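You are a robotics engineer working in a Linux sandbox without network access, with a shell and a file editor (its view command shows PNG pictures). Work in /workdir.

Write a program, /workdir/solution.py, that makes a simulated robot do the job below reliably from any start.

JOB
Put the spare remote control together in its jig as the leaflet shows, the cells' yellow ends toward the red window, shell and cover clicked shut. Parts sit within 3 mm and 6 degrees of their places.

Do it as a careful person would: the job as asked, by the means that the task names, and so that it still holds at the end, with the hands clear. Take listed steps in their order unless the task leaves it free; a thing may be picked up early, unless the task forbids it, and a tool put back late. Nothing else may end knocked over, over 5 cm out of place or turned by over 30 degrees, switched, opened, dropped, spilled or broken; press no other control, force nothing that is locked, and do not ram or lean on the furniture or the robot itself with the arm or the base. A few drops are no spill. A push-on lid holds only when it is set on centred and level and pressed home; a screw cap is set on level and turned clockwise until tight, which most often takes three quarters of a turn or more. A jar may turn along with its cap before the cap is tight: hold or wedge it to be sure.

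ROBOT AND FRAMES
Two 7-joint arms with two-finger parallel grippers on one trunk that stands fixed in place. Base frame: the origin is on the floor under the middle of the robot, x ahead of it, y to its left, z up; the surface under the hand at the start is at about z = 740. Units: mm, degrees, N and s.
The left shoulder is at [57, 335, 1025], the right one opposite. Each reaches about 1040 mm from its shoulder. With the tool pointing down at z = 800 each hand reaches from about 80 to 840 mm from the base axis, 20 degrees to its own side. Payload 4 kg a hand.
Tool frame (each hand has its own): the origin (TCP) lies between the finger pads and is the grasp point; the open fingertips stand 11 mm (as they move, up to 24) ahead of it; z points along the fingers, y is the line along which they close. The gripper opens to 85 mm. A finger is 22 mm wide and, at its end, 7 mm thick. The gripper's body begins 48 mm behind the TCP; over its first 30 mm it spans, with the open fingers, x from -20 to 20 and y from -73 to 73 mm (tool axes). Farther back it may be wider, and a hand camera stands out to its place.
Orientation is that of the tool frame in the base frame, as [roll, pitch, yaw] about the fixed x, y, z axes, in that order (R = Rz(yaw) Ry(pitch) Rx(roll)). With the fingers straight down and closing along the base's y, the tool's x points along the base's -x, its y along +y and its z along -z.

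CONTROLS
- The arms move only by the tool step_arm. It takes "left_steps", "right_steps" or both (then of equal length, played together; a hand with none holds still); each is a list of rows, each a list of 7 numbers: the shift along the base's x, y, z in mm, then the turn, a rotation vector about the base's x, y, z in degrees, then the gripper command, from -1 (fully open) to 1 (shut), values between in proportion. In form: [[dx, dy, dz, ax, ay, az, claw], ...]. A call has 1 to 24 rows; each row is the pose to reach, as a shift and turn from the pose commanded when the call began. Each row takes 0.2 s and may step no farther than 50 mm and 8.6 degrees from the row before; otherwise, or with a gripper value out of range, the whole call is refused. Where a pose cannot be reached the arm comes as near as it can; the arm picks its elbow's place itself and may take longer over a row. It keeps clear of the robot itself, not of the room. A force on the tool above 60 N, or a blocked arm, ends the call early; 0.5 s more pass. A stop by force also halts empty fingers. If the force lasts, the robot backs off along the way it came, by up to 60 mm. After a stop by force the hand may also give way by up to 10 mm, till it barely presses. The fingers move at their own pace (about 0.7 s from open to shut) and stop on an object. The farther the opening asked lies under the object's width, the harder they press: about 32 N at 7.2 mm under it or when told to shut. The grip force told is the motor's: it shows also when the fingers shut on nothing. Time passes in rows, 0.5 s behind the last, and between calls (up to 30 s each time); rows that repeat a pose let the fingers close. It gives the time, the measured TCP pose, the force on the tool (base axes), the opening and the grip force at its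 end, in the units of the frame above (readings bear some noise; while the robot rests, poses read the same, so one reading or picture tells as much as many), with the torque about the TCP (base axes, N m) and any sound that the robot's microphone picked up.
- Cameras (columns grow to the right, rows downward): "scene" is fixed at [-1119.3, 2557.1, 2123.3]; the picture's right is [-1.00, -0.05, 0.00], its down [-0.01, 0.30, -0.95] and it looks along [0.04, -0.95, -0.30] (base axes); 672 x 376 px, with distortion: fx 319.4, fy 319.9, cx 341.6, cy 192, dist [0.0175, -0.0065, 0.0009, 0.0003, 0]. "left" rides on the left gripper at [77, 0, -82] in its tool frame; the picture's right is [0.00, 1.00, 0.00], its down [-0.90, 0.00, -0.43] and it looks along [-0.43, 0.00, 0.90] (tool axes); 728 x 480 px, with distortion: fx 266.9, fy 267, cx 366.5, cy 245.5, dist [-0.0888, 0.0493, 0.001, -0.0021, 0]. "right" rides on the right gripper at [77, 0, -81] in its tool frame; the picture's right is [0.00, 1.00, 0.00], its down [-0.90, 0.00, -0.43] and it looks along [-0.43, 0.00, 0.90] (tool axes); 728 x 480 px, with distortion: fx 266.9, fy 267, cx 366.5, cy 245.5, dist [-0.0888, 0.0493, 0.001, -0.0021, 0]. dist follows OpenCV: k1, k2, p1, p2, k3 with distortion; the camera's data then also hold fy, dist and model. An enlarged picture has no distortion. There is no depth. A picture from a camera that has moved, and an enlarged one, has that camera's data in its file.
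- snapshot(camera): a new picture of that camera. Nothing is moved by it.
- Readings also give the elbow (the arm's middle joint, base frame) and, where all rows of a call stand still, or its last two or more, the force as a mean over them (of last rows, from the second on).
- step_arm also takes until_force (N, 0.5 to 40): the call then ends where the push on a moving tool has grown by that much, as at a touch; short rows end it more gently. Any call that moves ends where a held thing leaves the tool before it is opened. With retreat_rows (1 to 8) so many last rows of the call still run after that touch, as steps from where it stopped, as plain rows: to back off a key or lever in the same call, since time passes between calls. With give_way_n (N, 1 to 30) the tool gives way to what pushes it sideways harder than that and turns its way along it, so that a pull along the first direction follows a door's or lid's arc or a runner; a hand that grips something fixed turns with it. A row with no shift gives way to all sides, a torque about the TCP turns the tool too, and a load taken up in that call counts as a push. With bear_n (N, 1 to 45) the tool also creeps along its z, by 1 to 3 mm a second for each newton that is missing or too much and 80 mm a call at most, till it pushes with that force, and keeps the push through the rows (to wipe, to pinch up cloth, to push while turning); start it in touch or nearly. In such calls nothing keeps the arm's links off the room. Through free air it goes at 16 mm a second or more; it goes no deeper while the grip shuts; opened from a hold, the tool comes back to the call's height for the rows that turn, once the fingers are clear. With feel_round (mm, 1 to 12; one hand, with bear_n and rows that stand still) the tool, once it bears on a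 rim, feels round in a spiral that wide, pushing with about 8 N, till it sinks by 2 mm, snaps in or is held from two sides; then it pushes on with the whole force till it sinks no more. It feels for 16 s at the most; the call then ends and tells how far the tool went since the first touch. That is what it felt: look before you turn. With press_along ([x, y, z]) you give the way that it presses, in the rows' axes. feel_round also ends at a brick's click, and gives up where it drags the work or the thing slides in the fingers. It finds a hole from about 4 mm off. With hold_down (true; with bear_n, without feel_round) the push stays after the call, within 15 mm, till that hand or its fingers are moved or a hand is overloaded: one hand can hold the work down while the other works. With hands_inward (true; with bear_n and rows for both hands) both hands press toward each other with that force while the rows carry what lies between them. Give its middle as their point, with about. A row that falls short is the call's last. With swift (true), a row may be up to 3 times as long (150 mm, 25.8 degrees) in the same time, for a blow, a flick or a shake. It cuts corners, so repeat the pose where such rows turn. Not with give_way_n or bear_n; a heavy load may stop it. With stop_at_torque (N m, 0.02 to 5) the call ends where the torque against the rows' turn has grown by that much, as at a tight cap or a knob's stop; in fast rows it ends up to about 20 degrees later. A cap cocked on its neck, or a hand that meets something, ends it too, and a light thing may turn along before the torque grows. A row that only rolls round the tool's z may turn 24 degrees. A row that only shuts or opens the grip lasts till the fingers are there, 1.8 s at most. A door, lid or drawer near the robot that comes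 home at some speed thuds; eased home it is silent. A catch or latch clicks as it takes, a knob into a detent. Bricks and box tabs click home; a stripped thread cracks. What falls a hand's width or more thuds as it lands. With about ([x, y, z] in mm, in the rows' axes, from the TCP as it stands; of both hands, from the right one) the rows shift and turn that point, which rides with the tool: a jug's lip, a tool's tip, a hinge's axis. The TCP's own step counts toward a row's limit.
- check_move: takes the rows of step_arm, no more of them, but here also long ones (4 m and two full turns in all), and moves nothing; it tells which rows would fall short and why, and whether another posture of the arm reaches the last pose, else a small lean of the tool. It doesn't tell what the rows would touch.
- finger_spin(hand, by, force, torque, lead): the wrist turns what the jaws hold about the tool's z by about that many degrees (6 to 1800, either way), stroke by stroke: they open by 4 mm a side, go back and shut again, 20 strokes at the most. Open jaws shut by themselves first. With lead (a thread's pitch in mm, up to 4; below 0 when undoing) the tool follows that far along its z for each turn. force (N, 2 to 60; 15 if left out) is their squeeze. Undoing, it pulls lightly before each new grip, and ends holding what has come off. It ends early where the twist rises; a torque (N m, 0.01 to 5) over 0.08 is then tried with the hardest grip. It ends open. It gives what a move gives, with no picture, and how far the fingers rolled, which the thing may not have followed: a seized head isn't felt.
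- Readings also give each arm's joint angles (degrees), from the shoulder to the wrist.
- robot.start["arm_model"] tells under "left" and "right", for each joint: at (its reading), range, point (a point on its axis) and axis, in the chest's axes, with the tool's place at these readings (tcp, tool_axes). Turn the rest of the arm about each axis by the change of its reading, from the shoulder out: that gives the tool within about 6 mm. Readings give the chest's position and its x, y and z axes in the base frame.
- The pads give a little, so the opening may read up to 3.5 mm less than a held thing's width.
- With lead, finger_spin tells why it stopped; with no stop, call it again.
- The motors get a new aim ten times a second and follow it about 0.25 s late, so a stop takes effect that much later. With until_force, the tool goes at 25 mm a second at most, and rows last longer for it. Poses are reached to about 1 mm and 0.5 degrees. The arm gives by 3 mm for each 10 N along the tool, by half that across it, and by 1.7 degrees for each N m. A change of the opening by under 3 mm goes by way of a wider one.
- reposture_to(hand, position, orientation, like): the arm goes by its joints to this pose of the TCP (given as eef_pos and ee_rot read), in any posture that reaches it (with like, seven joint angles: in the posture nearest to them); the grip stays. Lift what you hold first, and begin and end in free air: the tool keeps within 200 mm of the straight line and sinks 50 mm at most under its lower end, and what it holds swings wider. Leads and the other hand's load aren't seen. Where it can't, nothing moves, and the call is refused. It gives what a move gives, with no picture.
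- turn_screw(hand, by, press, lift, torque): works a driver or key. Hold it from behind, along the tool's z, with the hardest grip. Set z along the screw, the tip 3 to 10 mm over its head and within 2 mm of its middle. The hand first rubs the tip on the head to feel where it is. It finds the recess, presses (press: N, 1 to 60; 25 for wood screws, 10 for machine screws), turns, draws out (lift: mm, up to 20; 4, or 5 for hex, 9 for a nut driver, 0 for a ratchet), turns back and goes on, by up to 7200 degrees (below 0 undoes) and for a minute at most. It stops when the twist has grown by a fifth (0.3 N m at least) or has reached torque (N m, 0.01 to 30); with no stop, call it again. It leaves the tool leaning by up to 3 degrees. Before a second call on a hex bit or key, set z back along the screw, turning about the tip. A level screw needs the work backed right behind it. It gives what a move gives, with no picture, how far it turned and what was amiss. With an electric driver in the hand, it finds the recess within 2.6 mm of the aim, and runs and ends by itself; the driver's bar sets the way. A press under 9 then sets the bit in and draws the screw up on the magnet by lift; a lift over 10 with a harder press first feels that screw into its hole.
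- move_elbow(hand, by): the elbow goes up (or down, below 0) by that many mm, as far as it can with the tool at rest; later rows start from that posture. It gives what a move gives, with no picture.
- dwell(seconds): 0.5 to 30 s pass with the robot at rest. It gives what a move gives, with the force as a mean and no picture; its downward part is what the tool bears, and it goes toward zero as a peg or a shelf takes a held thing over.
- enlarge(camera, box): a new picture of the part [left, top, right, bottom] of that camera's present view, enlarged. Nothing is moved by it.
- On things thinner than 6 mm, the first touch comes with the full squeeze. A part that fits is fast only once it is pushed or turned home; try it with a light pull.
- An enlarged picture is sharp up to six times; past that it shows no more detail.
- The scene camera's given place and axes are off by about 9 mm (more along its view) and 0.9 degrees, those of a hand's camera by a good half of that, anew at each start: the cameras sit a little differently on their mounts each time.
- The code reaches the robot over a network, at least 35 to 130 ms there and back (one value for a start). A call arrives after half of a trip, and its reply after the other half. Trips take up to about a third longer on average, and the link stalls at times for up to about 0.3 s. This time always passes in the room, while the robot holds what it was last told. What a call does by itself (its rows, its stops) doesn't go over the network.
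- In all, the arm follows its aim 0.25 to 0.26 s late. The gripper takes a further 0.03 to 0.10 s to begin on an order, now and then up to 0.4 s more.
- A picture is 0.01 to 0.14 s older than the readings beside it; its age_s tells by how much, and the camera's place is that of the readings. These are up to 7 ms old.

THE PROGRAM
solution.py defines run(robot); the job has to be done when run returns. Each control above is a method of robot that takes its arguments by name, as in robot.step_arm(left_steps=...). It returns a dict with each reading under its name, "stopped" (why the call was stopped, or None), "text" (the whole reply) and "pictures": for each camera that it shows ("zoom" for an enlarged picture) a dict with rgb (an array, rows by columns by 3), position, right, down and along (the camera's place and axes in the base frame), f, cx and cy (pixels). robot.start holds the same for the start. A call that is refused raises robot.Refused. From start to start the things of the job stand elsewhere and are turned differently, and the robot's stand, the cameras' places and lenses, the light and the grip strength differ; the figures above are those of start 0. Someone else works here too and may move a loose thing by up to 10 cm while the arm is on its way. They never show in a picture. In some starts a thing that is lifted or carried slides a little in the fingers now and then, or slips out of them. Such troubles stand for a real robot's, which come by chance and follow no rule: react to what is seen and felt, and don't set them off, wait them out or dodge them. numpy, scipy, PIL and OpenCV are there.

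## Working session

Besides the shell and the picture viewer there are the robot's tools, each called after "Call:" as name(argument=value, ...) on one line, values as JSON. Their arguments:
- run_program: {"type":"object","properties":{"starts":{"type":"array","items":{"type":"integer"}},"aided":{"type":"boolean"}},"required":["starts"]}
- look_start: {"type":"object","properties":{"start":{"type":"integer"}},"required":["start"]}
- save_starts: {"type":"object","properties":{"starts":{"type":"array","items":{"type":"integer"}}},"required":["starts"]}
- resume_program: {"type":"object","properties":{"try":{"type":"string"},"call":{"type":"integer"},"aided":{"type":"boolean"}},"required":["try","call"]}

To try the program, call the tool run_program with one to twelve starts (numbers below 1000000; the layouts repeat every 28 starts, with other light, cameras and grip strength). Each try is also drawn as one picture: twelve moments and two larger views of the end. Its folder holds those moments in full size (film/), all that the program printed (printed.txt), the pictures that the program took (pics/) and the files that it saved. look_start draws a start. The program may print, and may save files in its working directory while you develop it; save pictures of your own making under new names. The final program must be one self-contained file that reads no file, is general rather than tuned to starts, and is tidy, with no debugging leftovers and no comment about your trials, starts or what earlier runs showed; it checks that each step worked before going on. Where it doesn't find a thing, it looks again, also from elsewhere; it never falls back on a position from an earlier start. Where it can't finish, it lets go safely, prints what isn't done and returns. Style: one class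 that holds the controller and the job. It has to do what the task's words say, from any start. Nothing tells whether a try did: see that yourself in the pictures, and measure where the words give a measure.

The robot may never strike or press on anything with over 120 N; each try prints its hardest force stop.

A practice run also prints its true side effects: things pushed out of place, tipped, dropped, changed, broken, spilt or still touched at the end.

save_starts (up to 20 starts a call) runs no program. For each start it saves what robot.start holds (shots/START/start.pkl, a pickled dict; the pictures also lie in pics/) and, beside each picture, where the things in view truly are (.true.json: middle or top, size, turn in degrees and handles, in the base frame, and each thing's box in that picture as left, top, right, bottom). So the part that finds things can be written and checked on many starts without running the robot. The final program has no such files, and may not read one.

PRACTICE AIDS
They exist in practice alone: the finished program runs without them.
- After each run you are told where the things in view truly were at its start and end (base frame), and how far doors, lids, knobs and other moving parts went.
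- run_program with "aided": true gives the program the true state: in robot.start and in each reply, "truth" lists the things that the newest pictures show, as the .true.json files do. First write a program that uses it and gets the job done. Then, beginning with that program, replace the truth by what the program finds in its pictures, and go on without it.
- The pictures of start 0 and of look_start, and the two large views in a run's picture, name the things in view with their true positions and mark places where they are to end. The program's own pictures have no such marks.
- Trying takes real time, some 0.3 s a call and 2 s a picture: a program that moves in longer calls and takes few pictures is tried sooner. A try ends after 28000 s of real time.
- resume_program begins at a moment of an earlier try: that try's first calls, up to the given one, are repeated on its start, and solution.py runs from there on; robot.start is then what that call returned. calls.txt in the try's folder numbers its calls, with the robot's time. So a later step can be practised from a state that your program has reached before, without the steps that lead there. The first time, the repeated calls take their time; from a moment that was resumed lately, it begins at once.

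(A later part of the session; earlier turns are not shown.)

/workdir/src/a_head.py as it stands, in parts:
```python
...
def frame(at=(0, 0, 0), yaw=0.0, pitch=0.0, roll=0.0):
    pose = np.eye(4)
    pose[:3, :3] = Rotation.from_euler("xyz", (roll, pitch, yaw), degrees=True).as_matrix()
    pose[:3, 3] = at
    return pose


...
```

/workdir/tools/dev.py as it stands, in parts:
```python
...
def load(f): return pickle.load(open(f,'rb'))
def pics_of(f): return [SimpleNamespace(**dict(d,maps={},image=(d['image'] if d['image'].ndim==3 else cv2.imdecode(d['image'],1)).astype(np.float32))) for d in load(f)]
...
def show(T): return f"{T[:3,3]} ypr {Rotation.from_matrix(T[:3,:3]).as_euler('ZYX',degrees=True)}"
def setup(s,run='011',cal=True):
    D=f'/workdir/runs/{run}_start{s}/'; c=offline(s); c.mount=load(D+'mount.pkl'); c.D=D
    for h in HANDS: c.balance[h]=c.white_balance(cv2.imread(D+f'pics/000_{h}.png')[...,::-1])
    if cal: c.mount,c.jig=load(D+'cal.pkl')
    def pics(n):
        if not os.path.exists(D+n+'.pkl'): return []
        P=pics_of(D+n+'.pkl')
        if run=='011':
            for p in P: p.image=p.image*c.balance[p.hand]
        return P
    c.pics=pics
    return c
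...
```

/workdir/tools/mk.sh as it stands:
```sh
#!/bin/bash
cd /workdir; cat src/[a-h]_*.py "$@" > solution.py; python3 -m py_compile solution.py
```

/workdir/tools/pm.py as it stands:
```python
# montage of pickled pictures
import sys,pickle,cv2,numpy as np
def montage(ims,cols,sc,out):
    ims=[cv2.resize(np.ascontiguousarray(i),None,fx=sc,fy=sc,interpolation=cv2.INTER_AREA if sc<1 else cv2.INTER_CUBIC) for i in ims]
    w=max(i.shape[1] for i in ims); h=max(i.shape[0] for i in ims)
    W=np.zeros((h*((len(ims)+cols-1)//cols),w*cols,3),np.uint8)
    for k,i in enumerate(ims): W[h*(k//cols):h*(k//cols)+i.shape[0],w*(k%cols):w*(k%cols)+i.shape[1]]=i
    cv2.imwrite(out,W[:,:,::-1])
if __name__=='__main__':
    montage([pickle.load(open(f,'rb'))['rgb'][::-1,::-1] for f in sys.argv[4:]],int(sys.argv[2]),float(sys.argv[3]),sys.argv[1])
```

```bash
cd /workdir; cat > tools/lg.sh <<'E'
#!/bin/bash
# lg.sh run_start from to : log lines between two call numbers
awk -v a=$2 -v b=$3 '$1 ~ /^[0-9]+$/ {n=$1} n>=a && n<=b' runs/$1/log.txt | sed -E 's/stopped in row ([0-9]+) \([a-z]+ hand\): the force.*as mu[c]?/T\1/; s/ E [-0-9]+ [-0-9]+ [-0-9]+//; s/.until_force.: //' | grep -v enlarge | cut -c1-190
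E
chmod +x tools/lg.sh; grep -E "found|cal |table" runs/020_start28/notes.txt; grep -B3 -A1 SETBACK runs/020_start28/notes.txt; echo; sed -n '/seen keypad/,$p' runs/020_start34/notes.txt | cut -c1-170 | head -70
```

```text
54 cal right [0.2 -0.0 -0.0 -0.1 0.0]
54 cal left [-0.0 -0.2 -0.0 0.2 0.0]
54 found front shell 1.1 0.89 [0.7 1.5 0.6 0.1 0.0]
54 found back shell 0.9 0.89 [-0.7 0.4 1.6 0.0 0.0]
54 found keypad 1.2 0.98 [1.0 2.1 0.5 -0.2 0.0]
54 found board 1.0 0.92 [0.2 2.8 0.9 0.7 3.0]
54 found cover 1.0 0.91 [-0.2 -0.0 0.6 0.3 0.0]
54 found first cell 0.8 0.82 [-0.8 -0.0 -2.0 -0.2 0.0]
54 found second cell 0.9 0.63 [-1.0 0.5 -0.3 -0.4 0.0]
54 found window 0.8 0.87 [-0.4 -0.1 1.9 -178.9 0.0]
54 found spring 0.7 0.85 [-0.8 0.3 0.0 -0.1 0.0]
54 found keypad mat 0.8 0.81 [0.6 2.1 0.5 -0.1 0.0]
54 found battery mat 0.8 0.63 [-0.6 -0.2 -0.0 -0.0 0.0]
57 table -0.4
445 plan cover left 5.0 52 68 True
448 hover cover [0.7 0.5 -0.0 -0.3 -0.0 -0.0] 0.99
451 grip cover [0.7 -2.8 -4.8 0.0 0.4 -0.1] 43.6
452 SETBACK cover the fingers missed the cover
465 seen cover [1.0 0.72 [-0.5 -0.6 -0.8 179.7 0.0]]

94 seen keypad [1.3 0.96 [-0.0 0.0 0.2 -0.0 0.0]]
94 plan keypad left 0.0 43 59 True
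97 hover keypad [-0.3 0.2 0.1 -0.1 -0.0 0.0] 1.00
100 grip keypad [0.7 -0.2 -0.0 0.1 -0.2 -0.0] 42.8
102 held keypad [-0.3 -0.0 0.0 -0.1 -0.2 -0.0] 0.95 [-0.4 -0.0 0.2 -0.3 -0.1 -0.0] 0.97 42.8
103 SETBACK keypad it slipped from the fingers
114 seen keypad [1.0 0.38 [-11.0 64.6 -21.4 -179.7 20.0]]
130 seen keypad [0.7 0.93 [0.1 0.3 0.3 -0.1 20.0]]
130 plan keypad left 10.0 43 49 True
133 hover keypad [-0.1 0.2 0.3 0.1 -0.3 0.1] 0.99
136 grip keypad [-0.3 0.0 -0.6 -0.2 -0.0 -0.0] 43.0
138 held keypad [0.7 -0.0 0.1 -0.2 -0.8 0.3] 0.98 [0.2 -0.0 0.7 -0.4 -0.5 0.3] 0.97 43.0
142 held keypad [0.6 0.0 0.1 -0.2 -0.8 0.2] 0.94 [0.1 0.0 0.8 -0.3 -0.5 0.3] 0.96 43.0
148 down keypad [0 0] [0.1 0.7 7.9 0.7 -1.3 -0.1] False
158 set keypad [0.0 -0.1 0.3 0.4 -0.1 -0.4] 1.00 truth [-0.4 0.5 -0.7 0.2 0.0]
162 press keypad [8] -0.3 0
167 set keypad [0.5 0.4 0.6 0.2 -0.0 -0.4] 0.99 truth [-0.4 0.5 -0.7 0.2 0.0]
176 seen board [0.9 0.86 [-0.8 -0.0 0.4 0.3 10.0]]
176 plan board left 20.0 11.6 27.6 True
179 hover board [-0.1 -0.2 0.4 0.1 0.0 -0.1] 0.91
182 grip board [-0.2 0.5 -0.2 0.3 0.0 0.1] 12.0
184 held board [-0.2 0.1 0.0 -0.0 0.3 0.5] 0.93 [-0.2 0.1 0.4 -0.0 0.1 0.5] 0.93 12.0
185 SETBACK board it found no way there; nothing moved
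189 held board [-0.5 0.1 0.1 0.0 0.5 0.4] 0.86 [-0.5 0.1 0.5 0.1 0.2 0.4] 0.95 12.0
202 seen board [0.9 0.94 [-0.6 -0.0 0.2 -0.3 0.0]]
202 plan board left 0.0 11.6 27.6 True
205 hover board [0.2 0.1 -0.3 0.3 -0.4 -0.2] 0.87
208 grip board [0.4 0.2 0.3 -0.3 0.0 -0.0] 12.2
210 held board [-0.1 0.1 0.0 0.0 -0.2 -0.0] 0.93 [-0.1 0.1 -0.0 0.0 -0.2 -0.0] 0.95 12.2
211 SETBACK board it slipped from the fingers
222 seen board [0.9 0.89 [-0.3 -0.1 0.4 0.2 0.0]]
222 plan board left 0.0 11.6 27.6 True
225 hover board [-0.1 -0.3 -0.6 0.5 -0.5 -0.1] 0.92
228 grip board [0.2 -0.5 0.4 0.1 -0.2 0.0] 11.9
230 held board [-0.1 0.3 0.0 0.0 0.5 -0.0] 0.89 [-0.2 0.2 0.3 -0.0 0.4 -0.1] 0.93 11.9
231 SETBACK board it slipped from the fingers
241 seen board [0.9 0.95 [-0.3 0.3 0.5 0.5 0.0]]
241 plan board left 0.0 11.6 27.6 True
244 hover board [0.2 -0.0 -0.4 -0.1 -0.1 0.1] 0.94
247 grip board [0.2 0.2 0.0 0.1 0.1 -0.1] 12.0
249 held board [0.2 -0.0 -0.0 0.0 0.3 -0.1] 0.92 [0.2 -0.0 -0.3 -0.0 0.2 -0.1] 0.93 12.0
251 held board [-0.2 0.3 0.0 -0.0 -1.2 -0.3] 0.75 [-0.3 0.1 -2.7 -0.0 -0.2 -0.1] 0.86 12.0
254 down board [0 0] [0.1 0.1 3.4 0.1 -0.3 0.1] True
257 down board [1 0] [1.2 -0.2 3.1 -0.2 0.1 -0.1] True
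260 down board [-1 0] [-0.4 -0.5 3.0 0.2 0.0 -0.1] True
263 held board [-0.6 0.2 -0.0 0.0 -0.1 -0.3] 0.77 [0.4 0.0 -2.9 -0.1 -1.6 -0.2] 0.86 12.0
266 down board [0 0] [-0.1 0.1 3.3 0.1 0.4 0.3] True
269 down board [0 1] [-0.5 0.4 3.0 0.1 0.2 -0.2] True
272 down board [0 -1] [-0.5 -1.1 3.0 -0.4 -0.6 0.0] True
275 down board [1.8 0] [1.2 -1.0 3.2 0.1 0.2 -0.1] True
278 down board [-1.8 0] [-1.1 0.3 4.3 0.1 0.2 0.0] True
279 SETBACK board the board does not go into its place
283 held board [-0.0 0.0 -0.0 0.0 -2.0 -0.0] 0.86 [0.1 -0.0 -2.3 0.0 0.7 -0.1] 0.98 12.0
295 seen board [0.9 0.89 [-0.2 0.0 0.4 -0.1 0.0]]
295 plan board right 0.0 11.6 27.6 True
301 hover board [-0.1 0.1 -0.4 0.3 -0.3 0.1] 0.93
304 grip board [-0.4 -0.2 -0.5 -0.0 0.0 0.0] 12.0
306 held board [0.1 0.3 0.0 0.0 0.2 -0.1] 0.95 [0.1 0.3 0.2 0.0 0.2 -0.0] 0.94 12.0
307 SETBACK board it slipped from the fingers
318 seen board
365 SETBACK board the board is not to be seen
405 SETBACK board the board is not to be seen
445 SETBACK board the board is not to be seen
```

```bash
cd /workdir; tools/lg.sh 020_start28 449 453; echo; tools/lg.sh 020_start34 100 105 | grep -v '##'; tools/lg.sh 020_start34 183 188| grep -v '##';  tools/lg.sh 020_start34 209 213| grep -v '##'; tools/lg.sh 020_start34 229 233| grep -v '##'; tools/lg.sh 020_start34 248 252| grep -v '##'; tools/lg.sh 020_start34 305 309| grep -v '##'; echo; grep -B4 -A3 "SETBACK" runs/020_start32/notes.txt | cut -c1-170; n=$(grep -m1 SETBACK runs/020_start32/notes.txt | cut -d' ' -f1);  tools/lg.sh 020_start32 $((n-3)) $((n+3)) | grep -v '##'
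```

```text
449 t922 step l 9 P 615.6 -146.7 767.4 R 179.4 -3.4 -59.3 g 68.5 F 0 1 0 J 38 76 -12 25 10 77 17 {6} 
450 t924 step l 3 P 615.6 -146.9 767.8 R 179.4 -3.4 -59.3 g 68.5 F -0 0 0 J 38 76 -12 25 10 77 17  
451 t926 step l 6 P 617.4 -146.8 772.2 R 179.2 -3.8 -59.1 g 43.6 F 0 1 5 J 37 75 -12 25 10 77 17  
## grip cover [0.7 -2.8 -4.8 0.0 0.4 -0.1] 43.6
452 t929 step l 3 P 616.3 -148.2 771.9 R 179.4 -3.5 -59.2 g 68.4 F 1 1 -0 J 38 76 -12 24 10 78 17  
## SETBACK cover the fingers missed the cover
453 t930 step l 2 P 616.6 -147.7 771.7 R 179.4 -3.5 -59.2 g 68.4 F 1 0 0 J 38 76 -12 24 10 78 17  

100 t253 step l 6 P 669.7 264.3 778.8 R 179.9 0.3 90.0 g 42.8 F -1 -1 -0 J 7 56 2 67 -2 57 -95  
101 t254 step l 4 P 669.3 264.3 813.7 R 179.9 0.3 90.0 g 42.8 F 1 0 -1 J 7 53 2 66 -2 61 -94  
103 t256 step l 7 P 641.5 77.8 805.0 R -180.0 0.4 89.7 g 37.3 F -3 -3 0 J 24 57 2 60 -3 63 -111  stopped in row 6 (left hand): the held thing left the tool; the comman
104 t257 step l 2 P 643.7 84.0 805.3 R 179.9 0.3 90.0 g 37.3 F 1 -1 -0 J 24 57 2 60 -3 63 -111  
105 t258 step l 4 P 644.8 84.3 840.1 R 179.9 0.3 90.0 g 37.3 F 1 -1 1 J 24 54 3 58 -3 67 -111  
183 t407 step l 4 P 818.3 322.5 813.7 R 170.2 17.4 -156.2 g 12.0 F 0 -0 -1 J 9 70 7 32 11 69 144  
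185 t408 step l 1 P 818.4 322.5 835.5 R 170.2 17.4 -156.2 g 12.0 F 0 -1 0 J 9 69 7 31 11 71 145  
186 t410 step l 2 P 818.4 322.3 835.4 R 170.2 17.3 -156.2 g 12.0 F 0 1 -0 J 9 69 7 31 11 71 145  
187 t414 repo l 0 P 817.8 322.2 835.0 R -168.0 15.7 -88.0 g 12.0 F 0 0 0 J 8 69 2 31 16 72 78  
188 t418 step l 14 P 439.2 -0.6 786.0 R 179.9 20.5 -152.8 g 12.0 F -0 0 0 J 49 44 -6 100 40 40 67  
209 t460 step l 4 P 440.3 1.5 804.8 R -179.5 -0.1 -152.3 g 12.2 F -0 -0 -1 J 38 42 -3 94 3 44 109  
211 t467 repo l 0 P 439.9 1.8 805.0 R 179.5 -0.5 -19.9 g 0.1 F -0 0 1 J 40 42 -1 94 1 44 -21  stopped (left hand): the held thing left the tool; the commanded pose 
212 t468 step l 2 P 440.0 2.2 804.6 R 179.5 -0.5 -19.9 g 0.1 F 1 0 0 J 40 42 -1 94 1 44 -21  
213 t470 step l 4 P 440.2 2.3 840.1 R 179.5 -0.5 -19.9 g 0.1 F -0 0 -0 J 40 38 -1 92 1 48 -21  
229 t504 step l 4 P 439.0 2.3 804.6 R -178.5 0.2 -47.8 g 11.9 F 1 -0 0 J 42 42 0 94 2 44 5  
231 t512 repo l 0 P 438.9 2.3 805.3 R 179.4 -1.3 76.0 g 0.0 F -1 -1 1 J 42 42 1 94 1 45 -118  stopped (left hand): the held thing left the tool; the commanded pose 
232 t512 step l 2 P 438.9 2.3 805.3 R 179.4 -1.3 76.0 g 0.0 F -0 -1 -0 J 42 42 1 94 1 45 -118  
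233 t514 step l 4 P 439.2 1.9 839.9 R 179.4 -1.3 76.0 g 0.0 F -0 0 0 J 43 39 2 92 1 50 -118  
248 t549 step l 4 P 440.8 2.1 804.6 R 179.6 0.0 71.6 g 12.0 F 0 -0 0 J 41 42 1 94 -1 44 -111  
250 t551 step l 5 P 629.8 5.3 805.7 R -179.9 0.1 90.5 g 12.0 F -0 0 -1 J 32 60 7 52 -7 68 -117  
252 t552 step l 3 P 629.2 3.5 794.8 R 179.9 -1.2 90.4 g 12.0 F 0 1 -1 J 33 61 8 52 -6 68 -118  
305 t634 step r 4 P 440.1 -0.6 804.0 R -179.5 0.2 89.9 g 12.0 F 0 1 -1 J 39 42 -2 93 2 46 48  
307 t636 step r 5 P 629.5 3.6 804.9 R -179.6 0.3 90.1 g 0.0 F 0 1 0 J 30 61 -2 50 2 70 59  stopped in row 5 (right hand): the held thing left the tool; the comma
308 t638 step r 2 P 629.3 3.6 804.9 R -179.6 0.3 90.1 g 0.0 F -0 0 -1 J 30 61 -2 50 2 70 59  
309 t639 step r 4 P 630.0 4.2 840.1 R -179.6 0.2 90.1 g 0.0 F 0 1 0 J 30 59 -2 47 2 74 59  

87 set front shell [-0.2 -0.3 0.2 0.3 0.1 0.1] 0.95 truth [0.1 -0.1 0.0 0.2 0.0]
97 seen keypad [1.3 0.76 [0.5 -0.2 0.9 0.2 0.0]]
97 plan keypad left 0.0 43 59 True
100 hover keypad [-0.7 0.1 -0.6 -0.6 0.2 -0.2] 0.95
103 SETBACK keypad stopped in row 4 (left hand): the held thing left the tool; the commanded pose is now the measured one
113 seen keypad [1.3 0.96 [-0.1 -0.5 -0.4 0.2 0.0]]
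113 plan keypad left 0.0 43 59 True
116 hover keypad [-0.0 0.3 0.5 -0.3 -0.2 0.0] 0.97
101 t249 step l 9 P 750.7 405.8 779.8 R 179.7 0.0 91.0 g 59.1 F 0 0 0 J -6 69 0 38 -0 73 -84 {6} 
102 t250 step l 3 P 750.7 405.8 780.1 R 179.7 0.0 91.0 g 59.1 F -1 1 -1 J -6 68 0 38 -0 73 -84  
103 t251 step l 6 P 751.3 406.1 782.8 R 179.6 0.0 91.0 g 38.2 F -1 -0 -0 J -6 68 0 38 -0 74 -84  stopped in row 4 (left hand): the held thing left the tool; the comman
104 t252 step l 2 P 751.3 406.1 782.9 R 179.6 0.0 91.0 g 38.2 F 1 -0 1 J -6 68 0 38 -0 74 -84  
105 t254 step l 4 P 751.3 405.4 818.3 R 179.7 0.0 91.0 g 38.2 F -0 0 -1 J -6 66 1 35 -1 78 -84  
106 t255 step l 1 P 753.6 394.5 817.7 R 179.7 0.0 86.3 g 84.9 F 1 0 -0 J -6 67 -0 35 0 78 -81  
```

```bash
cd /workdir; grep -m2 -B3 -A2 "SETBACK" runs/020_start33/notes.txt | cut -c1-170; n=$(grep -m1 SETBACK runs/020_start33/notes.txt | cut -d' ' -f1);  tools/lg.sh 020_start33 $((n-3)) $((n+1)) | grep -v '##';  n=$(grep -m1 "no way" runs/020_start33/notes.txt | cut -d' ' -f1);  tools/lg.sh 020_start33 $((n-3)) $((n+1)) | grep -v '##'; echo; sed -n '/seen board/,$p' runs/020_start31/notes.txt | cut -c1-170 | head -24; echo;  sed -n '/seen second/,$p' runs/020_start30/notes.txt | cut -c1-170 | head -14
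```

```text
70 hover front shell [-0.1 0.1 -0.1 -0.1 -0.2 0.0] 0.93
73 grip front shell [0.7 -0.1 0.2 -0.3 -0.1 -0.0] 52.0
75 held front shell [-0.2 0.1 0.2 0.0 -0.0 0.1] 0.76 [-0.3 0.1 0.8 -1.4 -0.1 0.0] 0.88 52.0
76 SETBACK front shell it slipped from the fingers
86 seen front shell [1.0 0.94 [-0.1 0.1 -0.7 0.2 6.0]]
86 plan front shell left 0.0 52 68 True
--
243 hover back shell [-0.2 -0.3 0.3 -0.1 0.1 0.1] 0.94
246 grip back shell [-0.5 -0.7 -0.0 0.1 0.1 -0.0] 52.1
248 held back shell [-0.5 -0.4 -0.0 0.1 -0.2 0.2] 0.90 [-0.4 -0.4 -0.7 0.2 -0.7 0.3] 0.87 52.1
249 SETBACK back shell it found no way there; nothing moved
250 SETBACK back shell it found no way there; nothing moved
251 SETBACK back shell it found no way there; nothing moved
73 t192 step l 6 P 609.2 298.5 774.6 R 179.8 -0.1 78.7 g 52.0 F -0 -0 -0 J 4 49 1 84 -1 47 -81  
74 t193 step l 4 P 609.4 298.0 808.7 R -179.8 -0.1 78.7 g 52.0 F 2 1 -1 J 4 46 1 82 -1 52 -81  
76 t196 repo l 0 P 609.0 297.7 808.6 R -179.9 0.0 114.5 g 42.7 F -0 -1 0 J 4 46 2 82 -2 51 -116  stopped (left hand): the held thing left the tool; the commanded pose 
77 t197 step l 2 P 609.0 297.7 808.5 R -179.9 0.0 114.5 g 42.7 F 0 0 0 J 4 46 2 82 -2 51 -116  
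246 t541 step r 6 P 898.5 -286.5 771.7 R -179.4 -22.7 -7.4 g 52.1 F -0 0 -0 J 5 78 3 21 1 58 -12  
247 t542 step r 4 P 898.7 -286.6 805.7 R -179.4 -22.7 -7.4 g 52.1 F 0 0 -0 J 5 76 3 20 1 62 -12  
249 t544 step r 1 P 898.5 -288.2 832.9 R -179.4 -22.6 -7.4 g 52.1 F -1 0 -2 J 4 76 3 16 1 66 -12  
250 t545 step r 2 P 899.3 -287.8 833.9 R -179.4 -22.7 -7.4 g 52.1 F 0 1 0 J 4 76 3 16 1 66 -12  

147 seen board [0.9 0.89 [-0.5 0.4 0.4 -0.5 6.0]]
147 plan board left 10.0 11.6 27.6 True
150 hover board [-0.3 -0.4 0.2 0.2 0.1 0.1] 0.93
153 grip board [-0.5 -0.3 1.3 0.1 0.1 -0.1] 11.7
155 held board [-0.2 -0.3 -0.0 0.0 0.4 -0.4] 0.89 [-0.3 -0.3 -0.3 0.0 0.6 -0.4] 0.89 11.7
156 SETBACK board it found no way there; nothing moved
160 held board [-0.3 -0.3 0.0 0.0 0.2 -0.3] 0.92 [-0.3 -0.3 0.0 0.0 0.2 -0.3] 0.93 11.7
174 seen board [1.0 0.89 [-0.3 -0.4 0.4 -0.6 0.0]]
174 plan board right 5.0 11.6 27.6 True
177 hover board [0.2 0.3 0.1 -0.0 0.2 0.1] 0.93
180 grip board [0.1 -0.4 -0.3 -0.0 -0.2 0.1] 12.1
182 held board [0.0 0.1 0.0 -0.0 0.0 -0.3] 0.90 [0.1 0.1 0.3 0.0 -0.0 -0.4] 0.95 12.1
185 held board [-0.1 -0.0 0.0 -0.0 0.1 -0.1] 0.87 [0.0 0.1 0.3 -0.1 -0.0 -0.3] 0.85 12.1
188 down board [0 0] [-2.1 1.3 3.1 -0.1 0.4 0.2] True
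191 down board [1 0] [3.2 -1.3 3.4 -0.0 -0.6 -0.2] True
194 down board [-1 0] [-1.2 -0.6 2.9 0.1 0.2 -0.1] True
197 held board [-0.3 0.2 0.0 0.0 0.6 -0.1] 0.79 [-0.1 0.3 0.5 0.0 0.3 -0.3] 0.86 12.1
200 down board [0 0] [-0.7 -0.1 0.8 0.1 0.0 -0.0] True
207 set board [-0.2 -0.5 4.0 -1.0 -0.7 0.1] 0.74 truth [0.4 -0.3 -0.0 -0.1 0.0]
207 SETBACK board it does not sit right
219 seen board
267 SETBACK board the board is not to be seen
307 SETBACK board the board is not to be seen
348 SETBACK board the board is not to be seen

395 seen second cell [0.9 0.89 [-0.5 0.7 0.0 -0.4 0.0]]
395 plan second cell left 20.0 14 30 True
399 hover second cell [0.3 0.6 0.2 0.0 0.3 -0.0] 0.74
402 grip second cell [0.3 -0.8 0.2 0.0 0.1 -0.1] 14.2
404 held second cell [0.6 0.1 0.0 0.0 1.4 0.2] 0.61 [1.4 0.2 -0.4 0.0 0.9 0.8] 0.85 14.2
408 held second cell [0.3 0.2 0.0 0.0 0.4 0.4] 0.67 [1.2 0.3 -0.3 0.0 1.0 0.7] 0.88 14.2
414 down second cell [0 0] [-0.0 -0.6 12.2 -0.3 0.0 -0.0] False
425 set second cell [-1.7 0.1 0.1 -0.0 0.4 -0.5] 0.41 truth [0.5 -0.9 -6.3 -0.8 20.0]
425 SETBACK second cell it does not sit right
435 seen second cell
480 SETBACK second cell the second cell is not to be seen
520 SETBACK second cell the second cell is not to be seen
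560 SETBACK second cell the second cell is not to be seen
600 SETBACK second cell the second cell is not to be seen
```

```bash
cd /workdir; tools/lg.sh 020_start31 184 201 | grep -v '## held'; echo; tools/lg.sh 020_start30 407 419 | grep -v '## held'; echo;  tools/lg.sh 020_start31 154 158 | grep -v '##';  n=$(grep -m1 "no way" runs/020_start30/notes.txt | cut -d' ' -f1);  tools/lg.sh 020_start30 $((n-3)) $((n+3)) | grep -v '##'; grep -n -i "refus" runs/020_start31/calls.txt | head
```

```text
184 t412 step r 6 P 679.4 56.0 806.4 R 179.9 5.2 -89.9 g 12.1 F 0 -0 1 J 30 74 -2 22 -3 82 -120  
186 t413 step r 3 P 679.9 55.0 795.9 R 179.8 5.2 -89.9 g 12.1 F -0 0 -1 J 30 74 -2 23 -3 81 -120  
187 t414 step r 3 P 679.8 55.0 795.9 R 179.9 5.2 -89.9 g 12.1 F 0 -0 -0 J 30 74 -2 23 -3 80 -120  
188 t416 step r 6 P 680.8 56.5 793.0 R 179.9 5.5 -89.8 g 12.1 F 1 -0 0 J 29 74 -2 23 -3 80 -119 {4} T6
## down board [0 0] [-2.1 1.3 3.1 -0.1 0.4 0.2] True
189 t417 step r 1 P 677.9 53.7 796.8 R 180.0 4.7 -90.1 g 12.1 F 1 0 1 J 30 73 -2 24 -2 80 -120  
190 t418 step r 3 P 678.4 52.0 796.5 R 179.9 4.7 -90.2 g 12.1 F -0 -0 1 J 30 73 -2 25 -2 80 -120  
191 t420 step r 6 P 678.1 51.7 793.2 R 180.0 4.5 -90.2 g 12.1 F 1 -0 2 J 30 73 -2 25 -2 80 -120 {4} T6
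## down board [1 0] [3.2 -1.3 3.4 -0.0 -0.6 -0.2] True
192 t421 step r 2 P 679.7 55.6 796.1 R 179.9 5.1 -90.1 g 12.1 F 1 0 -1 J 30 74 -2 23 -3 81 -120  
193 t422 step r 3 P 679.6 55.5 796.1 R 180.0 5.1 -90.1 g 12.1 F -0 0 -1 J 30 74 -2 23 -3 81 -120  
194 t424 step r 6 P 678.8 55.7 792.8 R -179.9 5.3 -90.1 g 12.1 F 0 0 0 J 30 73 -2 25 -3 79 -120 {4} T6
## down board [-1 0] [-1.2 -0.6 2.9 0.1 0.2 -0.1] True
195 t425 step r 1 P 678.6 56.5 795.4 R -179.9 5.1 -90.1 g 12.1 F -0 -0 0 J 30 74 -2 24 -3 80 -120  
196 t426 step r 1 P 678.2 54.0 805.2 R -179.9 5.2 -90.1 g 12.1 F 0 0 -0 J 30 72 -2 25 -3 80 -120  
198 t427 step r 3 P 678.1 55.5 795.4 R -179.9 4.7 -90.1 g 12.1 F -1 -0 0 J 30 73 -1 24 -3 80 -120  
199 t428 step r 3 P 678.2 55.4 795.3 R -179.9 4.7 -90.1 g 12.1 F -1 -0 0 J 30 73 -1 24 -3 80 -120  
200 t430 step r 6 P 679.1 55.4 790.6 R -179.9 4.6 -90.1 g 12.1 F -1 0 1 J 30 74 -1 24 -3 80 -120 {4} T6
## down board [0 0] [-0.7 -0.1 0.8 0.1 0.0 -0.0] True
201 t432 step r 4 P 679.1 55.4 790.6 R -179.9 4.6 -90.1 g 18.1 F 0 0 0 J 30 74 -1 24 -3 80 -120  

407 t887 step l 6 P 622.0 68.9 827.0 R -180.0 20.7 89.5 g 14.2 F -0 -0 0 J 12 51 -6 74 -20 52 -93  
409 t888 step l 3 P 620.5 68.6 815.4 R -180.0 20.7 89.5 g 14.2 F 0 0 -1 J 12 51 -6 75 -20 50 -93  
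410 t889 step l 3 P 621.5 68.7 816.2 R -180.0 20.7 89.5 g 14.2 F 0 1 -1 J 12 51 -6 74 -20 51 -93  
411 t890 step l 2 P 621.4 68.3 816.9 R -179.8 22.5 89.5 g 14.2 F -1 -0 -1 J 10 52 -8 75 -21 50 -91  
412 t891 step l 2 P 621.6 68.0 817.4 R 180.0 21.5 89.5 g 14.2 F 0 0 -1 J 11 51 -7 75 -20 50 -92  
413 t892 step l 2 P 620.8 68.0 816.4 R -179.5 20.9 89.6 g 14.2 F -0 1 -1 J 12 52 -6 74 -20 51 -93  
414 t894 step l 7 P 620.9 68.0 809.1 R -179.7 20.9 89.6 g 14.2 F -1 -1 3 J 12 52 -6 74 -20 50 -92 {4} 
## down second cell [0 0] [-0.0 -0.6 12.2 -0.3 0.0 -0.0] False
415 t895 step l 3 P 620.6 68.1 809.4 R 179.8 20.9 89.4 g 14.2 F -0 -0 1 J 12 52 -6 75 -20 49 -92  
416 t896 step l 2 P 621.1 68.3 809.6 R 178.7 21.0 89.5 g 14.2 F 0 -0 0 J 12 51 -6 77 -20 47 -92  
417 t897 step l 2 P 621.0 67.9 809.9 R 179.7 21.7 89.4 g 14.2 F 0 0 0 J 11 52 -7 76 -21 49 -91  
418 t898 step l 2 P 621.1 69.0 809.7 R 179.5 20.7 89.4 g 14.2 F -0 1 0 J 12 52 -6 75 -20 49 -92  
419 t900 step l 4 P 621.1 69.0 809.7 R 179.5 20.7 89.4 g 20.6 F -1 0 0 J 12 52 -6 75 -20 49 -92  

154 t348 step l 4 P 778.3 458.8 814.1 R -179.9 3.9 -123.4 g 11.7 F -1 -0 1 J -9 73 -0 22 3 83 132  
156 t349 step l 1 P 778.0 460.4 834.8 R 180.0 3.7 -123.4 g 11.7 F 0 -0 -1 J -9 73 -0 18 3 86 132  
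157 t350 step l 2 P 778.4 460.1 835.6 R -179.9 3.8 -123.4 g 11.7 F -0 0 0 J -9 73 -0 19 3 86 132  
158 t355 repo l 0 P 778.2 459.7 836.4 R -176.6 1.7 -57.1 g 11.7 F -0 -1 0 J -9 73 2 18 1 87 66  
225 t500 step r 6 P 790.8 -487.4 766.0 R 179.9 -5.1 0.9 g 51.6 F 0 -0 -0 J -13 77 -0 22 -1 77 14  
226 t501 step r 4 P 791.3 -487.5 800.6 R 179.9 -5.0 0.9 g 51.6 F -0 1 0 J -13 76 -0 18 -1 82 14  
228 t502 step r 1 P 788.7 -487.6 834.3 R 179.9 -4.9 0.9 g 51.6 F 1 -1 -3 J -13 74 -0 15 -1 86 14  
229 t504 step r 2 P 789.3 -487.6 836.0 R 179.9 -5.1 0.9 g 51.6 F 0 0 -1 J -13 74 -0 15 -1 86 14  
230 t508 repo r 0 P 788.3 -487.9 835.6 R -175.8 -2.9 -56.3 g 51.6 F -1 0 0 J -12 74 4 16 -5 85 -43  
231 t512 step r 16 P 450.0 1.6 782.0 R -179.9 -4.6 0.6 g 51.6 F -0 -1 -0 J 37 44 -8 96 14 38 -53  
```

```bash
cd /workdir; export OMP_NUM_THREADS=1; cat > tools/show.py <<'E'
# show.py out.png width glob... : montage of saved pictures
exec(open('/workdir/tools/dev.py').read())
W=int(sys.argv[2]); ims=[]
for g in sys.argv[3:]:
    for f in sorted(glob.glob('/workdir/runs/'+g+'.pkl')):
        for p in pics_of(f):
            im=cv2.resize((255*np.clip(p.image/np.percentile(p.image,99),0,1)**.55).astype(np.uint8),(W,int(W*.66)),interpolation=cv2.INTER_AREA)
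            cv2.putText(im,f.split('runs/')[1][:-4],(4,12),0,.4,(255,0,0)); ims.append(im)
n=max(1,1500//W); ims+=[ims[0]*0]*(-len(ims)%n)
cv2.imwrite(sys.argv[1],np.vstack([np.hstack(ims[k:k+n]) for k in range(0,len(ims),n)])[...,::-1])
E
python3 tools/show.py tmp/a.png 500 '020_start30/0425_set*' '020_start30/0435_close*' '020_start34/0114_close*' '020_start34/0318_close*'
```

```text
(no output)
```

View /workdir/tmp/a.png

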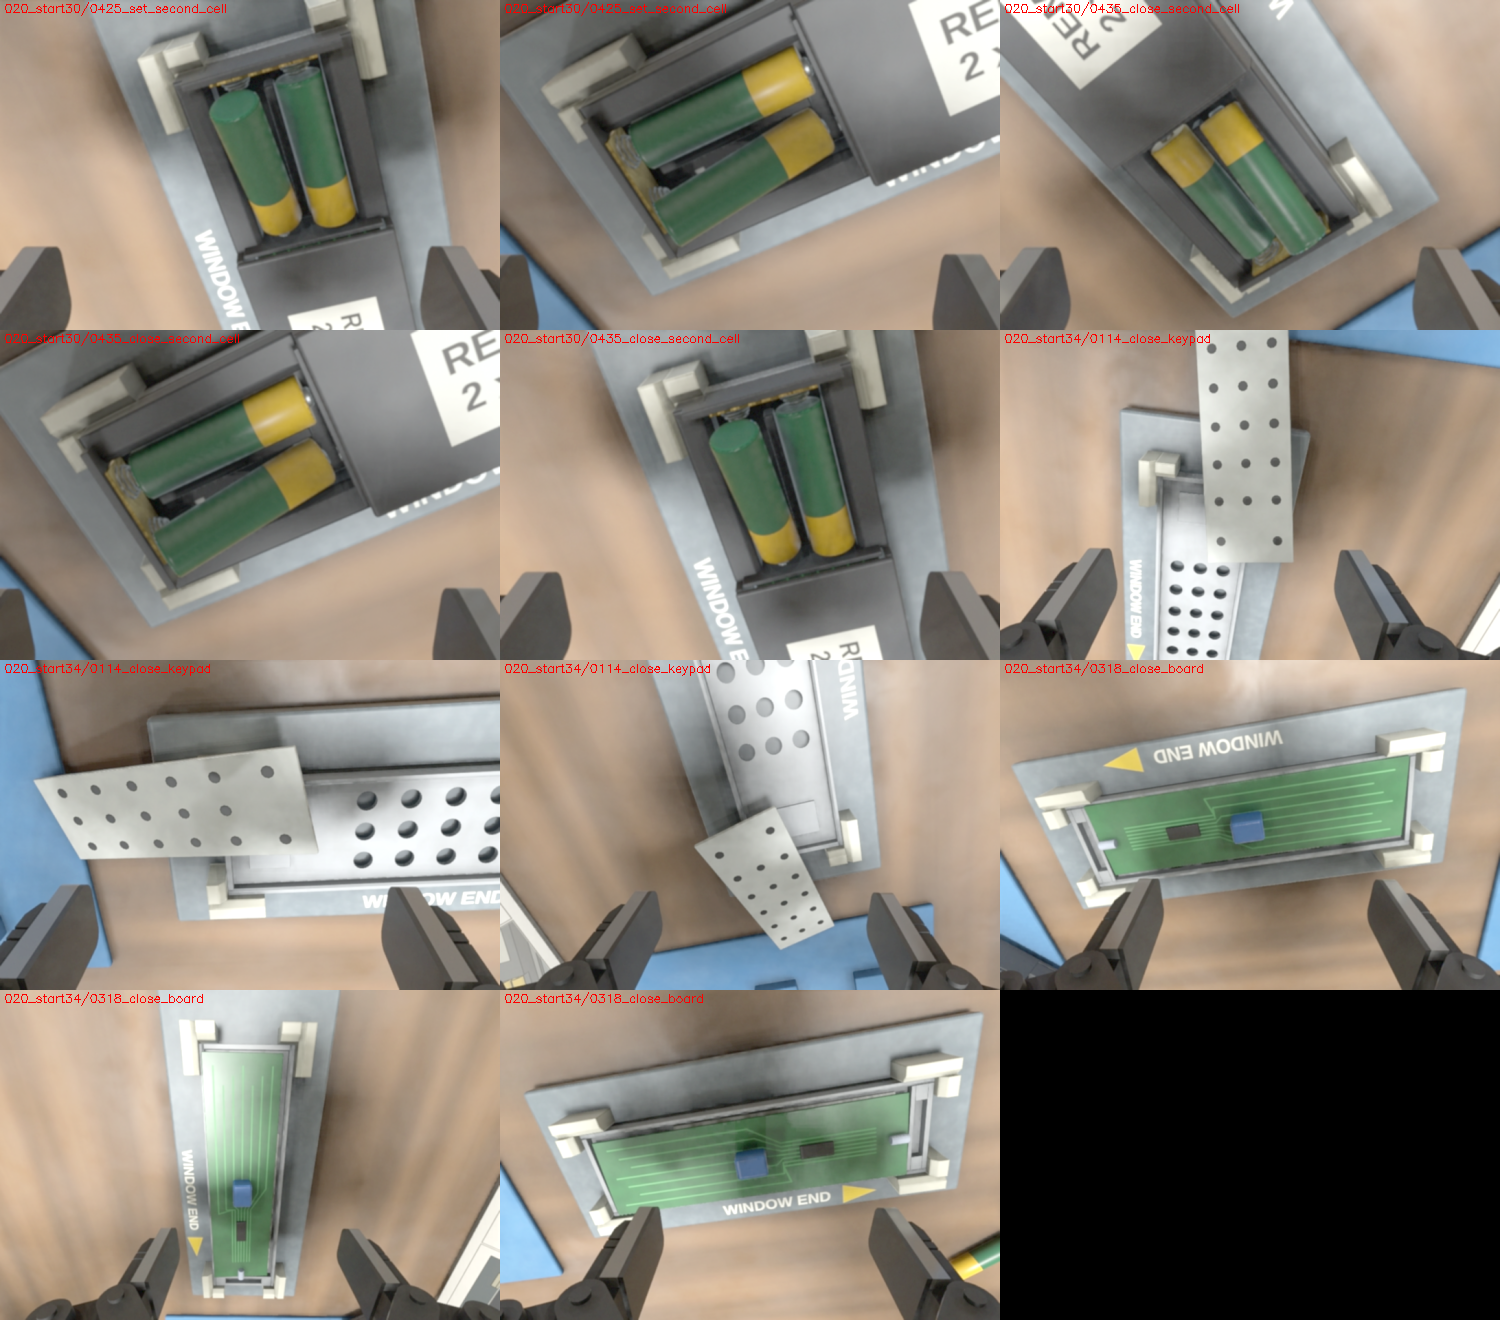

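```bash
cd /workdir; cat > src/dev6.py <<'E'
def run(robot):
    st=robot.start; print([k for k in st if 'pic' in k or 'model' in k], st['right_joint angles'])
    p=st['right_eef_pos']; r=st['right_ee_rot']; J=list(st['right_joint angles'])
    T=frame(p,r[2],r[1],r[0])
    for back in (0,30):
      for turn in (20,60,100,140,-60,-100,-140):
        P=frame((-back,0,0))@T@frame(yaw=turn); o=Rotation.from_matrix(P[:3,:3]).as_euler('xyz',degrees=True)
        try:
            a=robot.reposture_to(hand='right',position=P[:3,3].tolist(),orientation=o.tolist(),like=J[:6]+[J[6]+turn])
            print(back,turn,a['right_joint angles'],a['stopped'])
        except robot.Refused as e: print(back,turn,'REFUSED',str(e)[:200])
E
tools/mk.sh src/dev0.py src/dev6.py
```

```text
(no output)
```

Call:
resume_program(try="runs/020_start33", call=250)

```text
start 33: the program ran to its end; ended at 557 s after 14 calls; force stops 0; side effects: rc back is still touched; picture: runs/021_start33/film.png
truly, at the start (base frame, mm): front shell middle [609.0, 298.0, 757.0], turned -101.0 degrees; rubber keypad middle [685.0, 267.0, 757.0], turned -101.0 degrees; green circuit board middle [758.0, 248.0, 760.0], turned 70.0 degrees; red window middle [645.0, -315.0, 755.0], turned -90.0 degrees; spring contact middle [546.0, -121.0, 747.0], turned -27.0 degrees; back shell middle [891.0, -286.0, 753.0], turned -7.0 degrees; battery cell middle [817.0, 20.0, 747.0], turned 60.0 degrees; battery cell middle [593.0, -226.0, 752.0], turned 4.0 degrees; battery cover middle [499.0, -369.0, 744.0], turned -128.0 degrees; keypad mat middle [688.0, 282.0, 746.0], turned -101.0 degrees; battery mat middle [720.0, -280.0, 753.0], turned -90.0 degrees; remote jig middle [680.0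, 0.0, 755.0], turned -90.0 degrees
truly, at the end (base frame, mm): front shell middle [680.0, 0.0, 760.0], turned -90.0 degrees; rubber keypad middle [681.0, -16.0, 757.0], turned -90.0 degrees; green circuit board middle [681.0, 3.0, 767.0], turned -90.0 degrees; red window middle [681.0, -84.0, 769.0], turned -90.0 degrees; spring contact middle [546.0, -121.0, 747.0], turned -27.0 degrees; back shell middle [867.0, -300.0, 817.0], turned 48.0 degrees; battery cell middle [817.0, 20.0, 747.0], turned 60.0 degrees; battery cell middle [592.0, -225.0, 751.0], turned 4.0 degrees; battery cover middle [499.0, -369.0, 744.0], turned -128.0 degrees; battery mat middle [720.0, -280.0, 753.0], turned -90.0 degrees; remote leaflet middle [967.0, 41.0, 873.0], turned -91.0 degrees; remote jig middle [680.0, 0.0, 755.0], turned -90.0 degrees; keypad mat middle [688.0, 282.0, 746.0], turned -101.0 degrees
['pictures', 'arm_model'] [4.7, 75.4, 3.6, 16.4, 0.6, 65.7, -11.9]
0 20 [7.6, 76.1, 29.4, 15.8, -26.2, 67.5, -27.7] None
0 60 [10.0, 76.7, 46.8, 17.2, -43.7, 68.6, -64.9] None
0 100 REFUSED it found no way there; nothing moved
0 140 REFUSED it found no way there; nothing moved
0 -60 REFUSED it found no way there; nothing moved
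0 -100 REFUSED it found no way there; nothing moved
0 -140 REFUSED it found no way there; nothing moved
30 20 [11.9, 67.4, 27.6, 37.4, -25.5, 56.0, -22.7] None
30 60 [16.9, 70.5, 48.8, 37.5, -47.5, 61.0, -55.9] None
30 100 REFUSED it found no way there; nothing moved
30 140 REFUSED it found no way there; nothing moved
30 -60 [-8.8, 77.2, -68.1, 34.7, 76.5, 68.8, 27.3] None
30 -100 REFUSED it found no way there; nothing moved
30 -140 REFUSED it found no way there; nothing moved
```

```bash
cd /workdir; cat > src/dev6.py <<'E'
def run(robot):
    st=robot.start; print(st['arm_model']['right']['range'])
    p=st['right_eef_pos']; r=st['right_ee_rot']; J=list(st['right_joint angles'])
    T=frame(p,r[2],r[1],r[0])
    for back in (0,30,100):
      for turn in (60,100,140,0,-60,-100,-140,-165,0):
        P=frame((-back,0,0))@T@frame(yaw=turn); o=Rotation.from_matrix(P[:3,:3]).as_euler('xyz',degrees=True)
        try:
            a=robot.reposture_to(hand='right',position=P[:3,3].tolist(),orientation=o.tolist(),like=J[:6]+[J[6]-turn])
            print(back,turn,np.round(a['right_joint angles']).astype(int),a['stopped'])
        except robot.Refused as e: print(back,turn,'REFUSED',str(e)[:20])
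E
tools/mk.sh src/dev0.py src/dev6.py
```

```text
(no output)
```

Call:
resume_program(try="runs/020_start33", call=250)

```text
start 33: the program ran to its end; ended at 593 s after 27 calls; force stops 0; side effects: rc back is still touched; picture: runs/022_start33/film.png
truly, at the start (base frame, mm): front shell middle [609.0, 298.0, 757.0], turned -101.0 degrees; rubber keypad middle [685.0, 267.0, 757.0], turned -101.0 degrees; green circuit board middle [758.0, 248.0, 760.0], turned 70.0 degrees; red window middle [645.0, -315.0, 755.0], turned -90.0 degrees; spring contact middle [546.0, -121.0, 747.0], turned -27.0 degrees; back shell middle [891.0, -286.0, 753.0], turned -7.0 degrees; battery cell middle [817.0, 20.0, 747.0], turned 60.0 degrees; battery cell middle [593.0, -226.0, 752.0], turned 4.0 degrees; battery cover middle [499.0, -369.0, 744.0], turned -128.0 degrees; keypad mat middle [688.0, 282.0, 746.0], turned -101.0 degrees; battery mat middle [720.0, -280.0, 753.0], turned -90.0 degrees; remote jig middle [680.0, 0.0, 755.0], turned -90.0 degrees
truly, at the end (base frame, mm): front shell middle [680.0, 0.0, 760.0], turned -90.0 degrees; green circuit board middle [681.0, 3.0, 767.0], turned -90.0 degrees; red window middle [681.0, -84.0, 769.0], turned -90.0 degrees; back shell middle [791.0, -287.0, 816.0], turned -7.0 degrees; battery cell middle [817.0, 20.0, 747.0], turned 60.0 degrees; battery cover middle [499.0, -369.0, 744.0], turned -128.0 degrees; battery mat middle [732.0, -291.0, 753.0], turned -90.0 degrees; remote jig middle [680.0, 0.0, 755.0], turned -90.0 degrees; remote leaflet middle [967.0, 41.0, 873.0], turned -91.0 degrees; keypad mat middle [688.0, 282.0, 746.0], turned -101.0 degrees
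[[-175.0, 175.0], [-126.0, 126.0], [-175.0, 175.0], [2.0, 145.0], [-175.0, 175.0], [-117.0, 117.0], [-175.0, 175.0]]
0 60 [  5  76   4  16   1  66 -72] None
0 100 [   5   75    7   17   -3   66 -111] None
0 140 [   5   76    5   15    0   66 -152] None
0 0 REFUSED it found no way ther
0 -60 REFUSED it found no way ther
0 -100 REFUSED it found no way ther
0 -140 REFUSED it found no way ther
0 -165 REFUSED it found no way ther
0 0 REFUSED it found no way ther
30 60 [  2  67 -10  37  16  55 -78] None
30 100 [   4   67   -3   37    8   54 -115] None
30 140 [  10   67   19   36  -15   56 -146] None
30 0 REFUSED it found no way ther
30 -60 REFUSED it found no way ther
30 -100 REFUSED it found no way ther
30 -140 REFUSED it found no way ther
30 -165 REFUSED it found no way ther
30 0 REFUSED it found no way ther
100 60 [  1  55  -9  62  18  41 -83] None
100 100 [   6   55    1   62    6   41 -116] None
100 140 [  17   57   27   64  -27   42 -136] None
100 0 [  4  55  -3  63  10  40 -19] None
100 -60 [ -2  56 -16  62  25  43  32] None
100 -100 [ -2  56 -17  62  27  43  72] None
100 -140 [ -5  57 -23  62  34  44 107] None
100 -165 [ -6  58 -25  62  36  45 132] None
100 0 [  4  55  -3  63  11  40 -19] None
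```

```bash
cd /workdir; export OMP_NUM_THREADS=1; python3 tools/show.py tmp/a.png 500 '020_start28/*close_cover'; grep -n "seen cover" -A5 runs/020_start28/notes.txt | cut -c1-150; python3 - <<'E'
exec(open('tools/dev.py').read())
for f in sorted(glob.glob('runs/020_start28/*_cover.st')):
    st=load(f); print(f[-22:],st['T']['cover']['centre'],st['T']['cover']['yaw'],st['T']['cover']['tilt'], show(st['more'][0]))
E
```

```text
106:445 seen cover [1.0 0.65 [0.5 -0.4 -1.1 0.7 0.0]]
107-445 plan cover left 5.0 52 68 True
108-448 hover cover [0.7 0.5 -0.0 -0.3 -0.0 -0.0] 0.99
109-451 grip cover [0.7 -2.8 -4.8 0.0 0.4 -0.1] 43.6
110-452 SETBACK cover the fingers missed the cover
111:465 seen cover [1.0 0.72 [-0.5 -0.6 -0.8 179.7 0.0]]
112-465 plan cover left 5.0 52 68 True
113-468 hover cover [-0.2 -0.2 0.4 -0.3 1.5 0.5] 0.90
114-471 grip cover [-0.7 -0.7 -0.4 -0.0 0.0 -0.2] 52.0
115-473 held cover [-0.4 -0.0 0.0 0.1 0.1 0.1] 0.87 [-0.1 -0.1 0.5 0.2 -0.2 0.2] 0.98 52.0
116-477 held cover [-0.4 0.1 0.0 0.1 0.7 0.2] 0.90 [-0.9 -0.2 0.2 0.3 -1.2 0.2] 0.90 52.0
28/0445_close_cover.st [613.0, -146.0, 749.0] 120.0 0 [ 612.93 -146.03  746.07] ypr [120.29   0.76  -1.45]
28/0465_close_cover.st [613.0, -147.0, 749.0] 121.0 0 [ 613.45 -146.37  744.35] ypr [120.71  -1.56   0.8 ]
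t28/0473_held_cover.st [614.0, -148.0, 785.0] 121.0 2 [ 613.67 -147.81  780.61] ypr [-59.1   -0.28   1.1 ]
t28/0477_held_cover.st [680.0, 159.0, 798.0] 90.0 1 [680.38 159.45 794.51] ypr [-89.93   0.02  -0.3 ]
rt28/0490_set_cover.st [681.0, 159.0, 781.0] 90.0 0 [680.63 159.39 776.  ] ypr [-89.83   0.     0.  ]
rt28/0499_set_cover.st [681.0, 159.0, 779.0] 90.0 0 [680.63 159.39 776.  ] ypr [-89.83   0.     0.  ]
```

View /workdir/tmp/a.png

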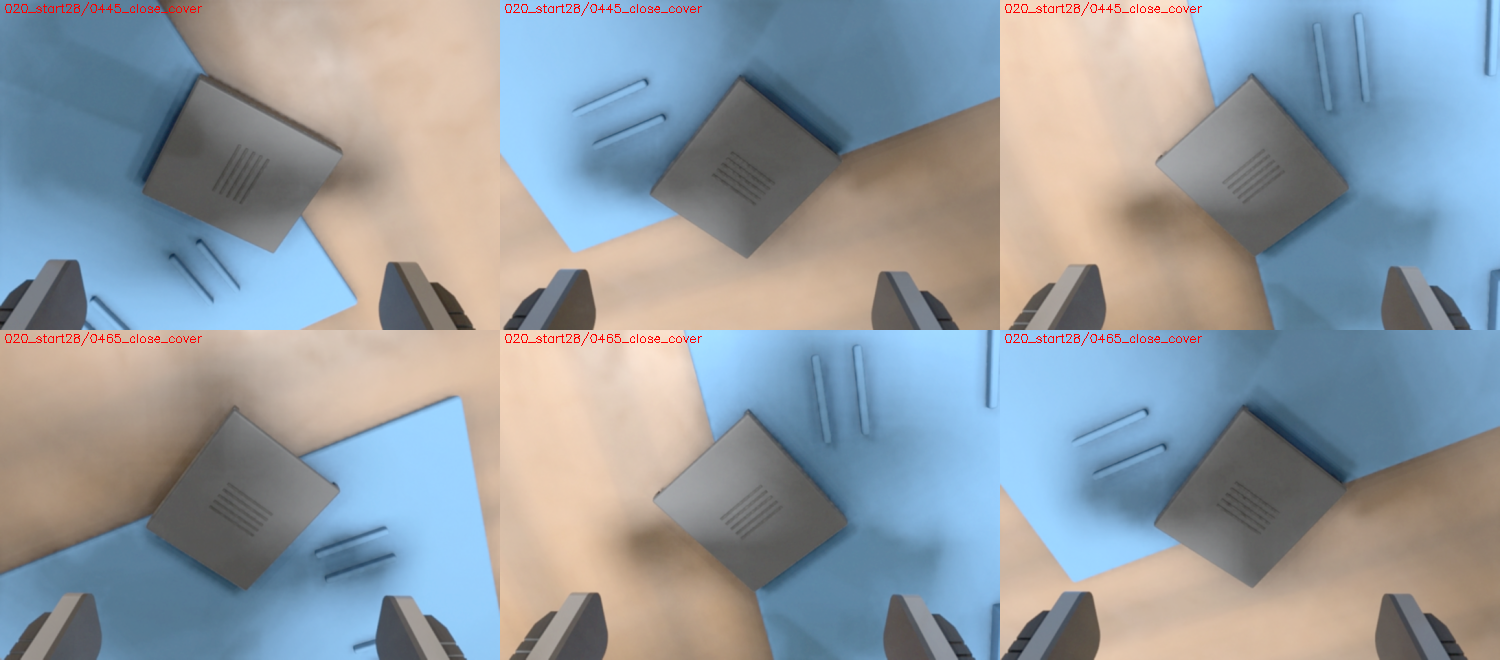

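```bash
cd /workdir; cat > src/dev6.py <<'E'
def run(robot):
    def p(a): print(a['left_eef_pos'],a['left_finger_gap'],a['left_finger_force'],a['left_force'],a['stopped'])
    p(robot.start)
    a=robot.step_arm(left_steps=[[0,0,0,0,0,0,1-42/42.5]]*6); print(a['text'][:700]); 
    z=robot.enlarge(camera='left',box=[230,220,500,400])['pictures']['zoom']['rgb']; cv2.imwrite('z.png',z[...,::-1])
    p(robot.step_arm(left_steps=[[0,0,0,0,0,0,1-42/42.5]]*3))
    p(robot.step_arm(left_steps=[[0,0,0,0,0,0,1-68/42.5]]*5))
E
tools/mk.sh src/dev0.py src/dev6.py
```

```text
(no output)
```

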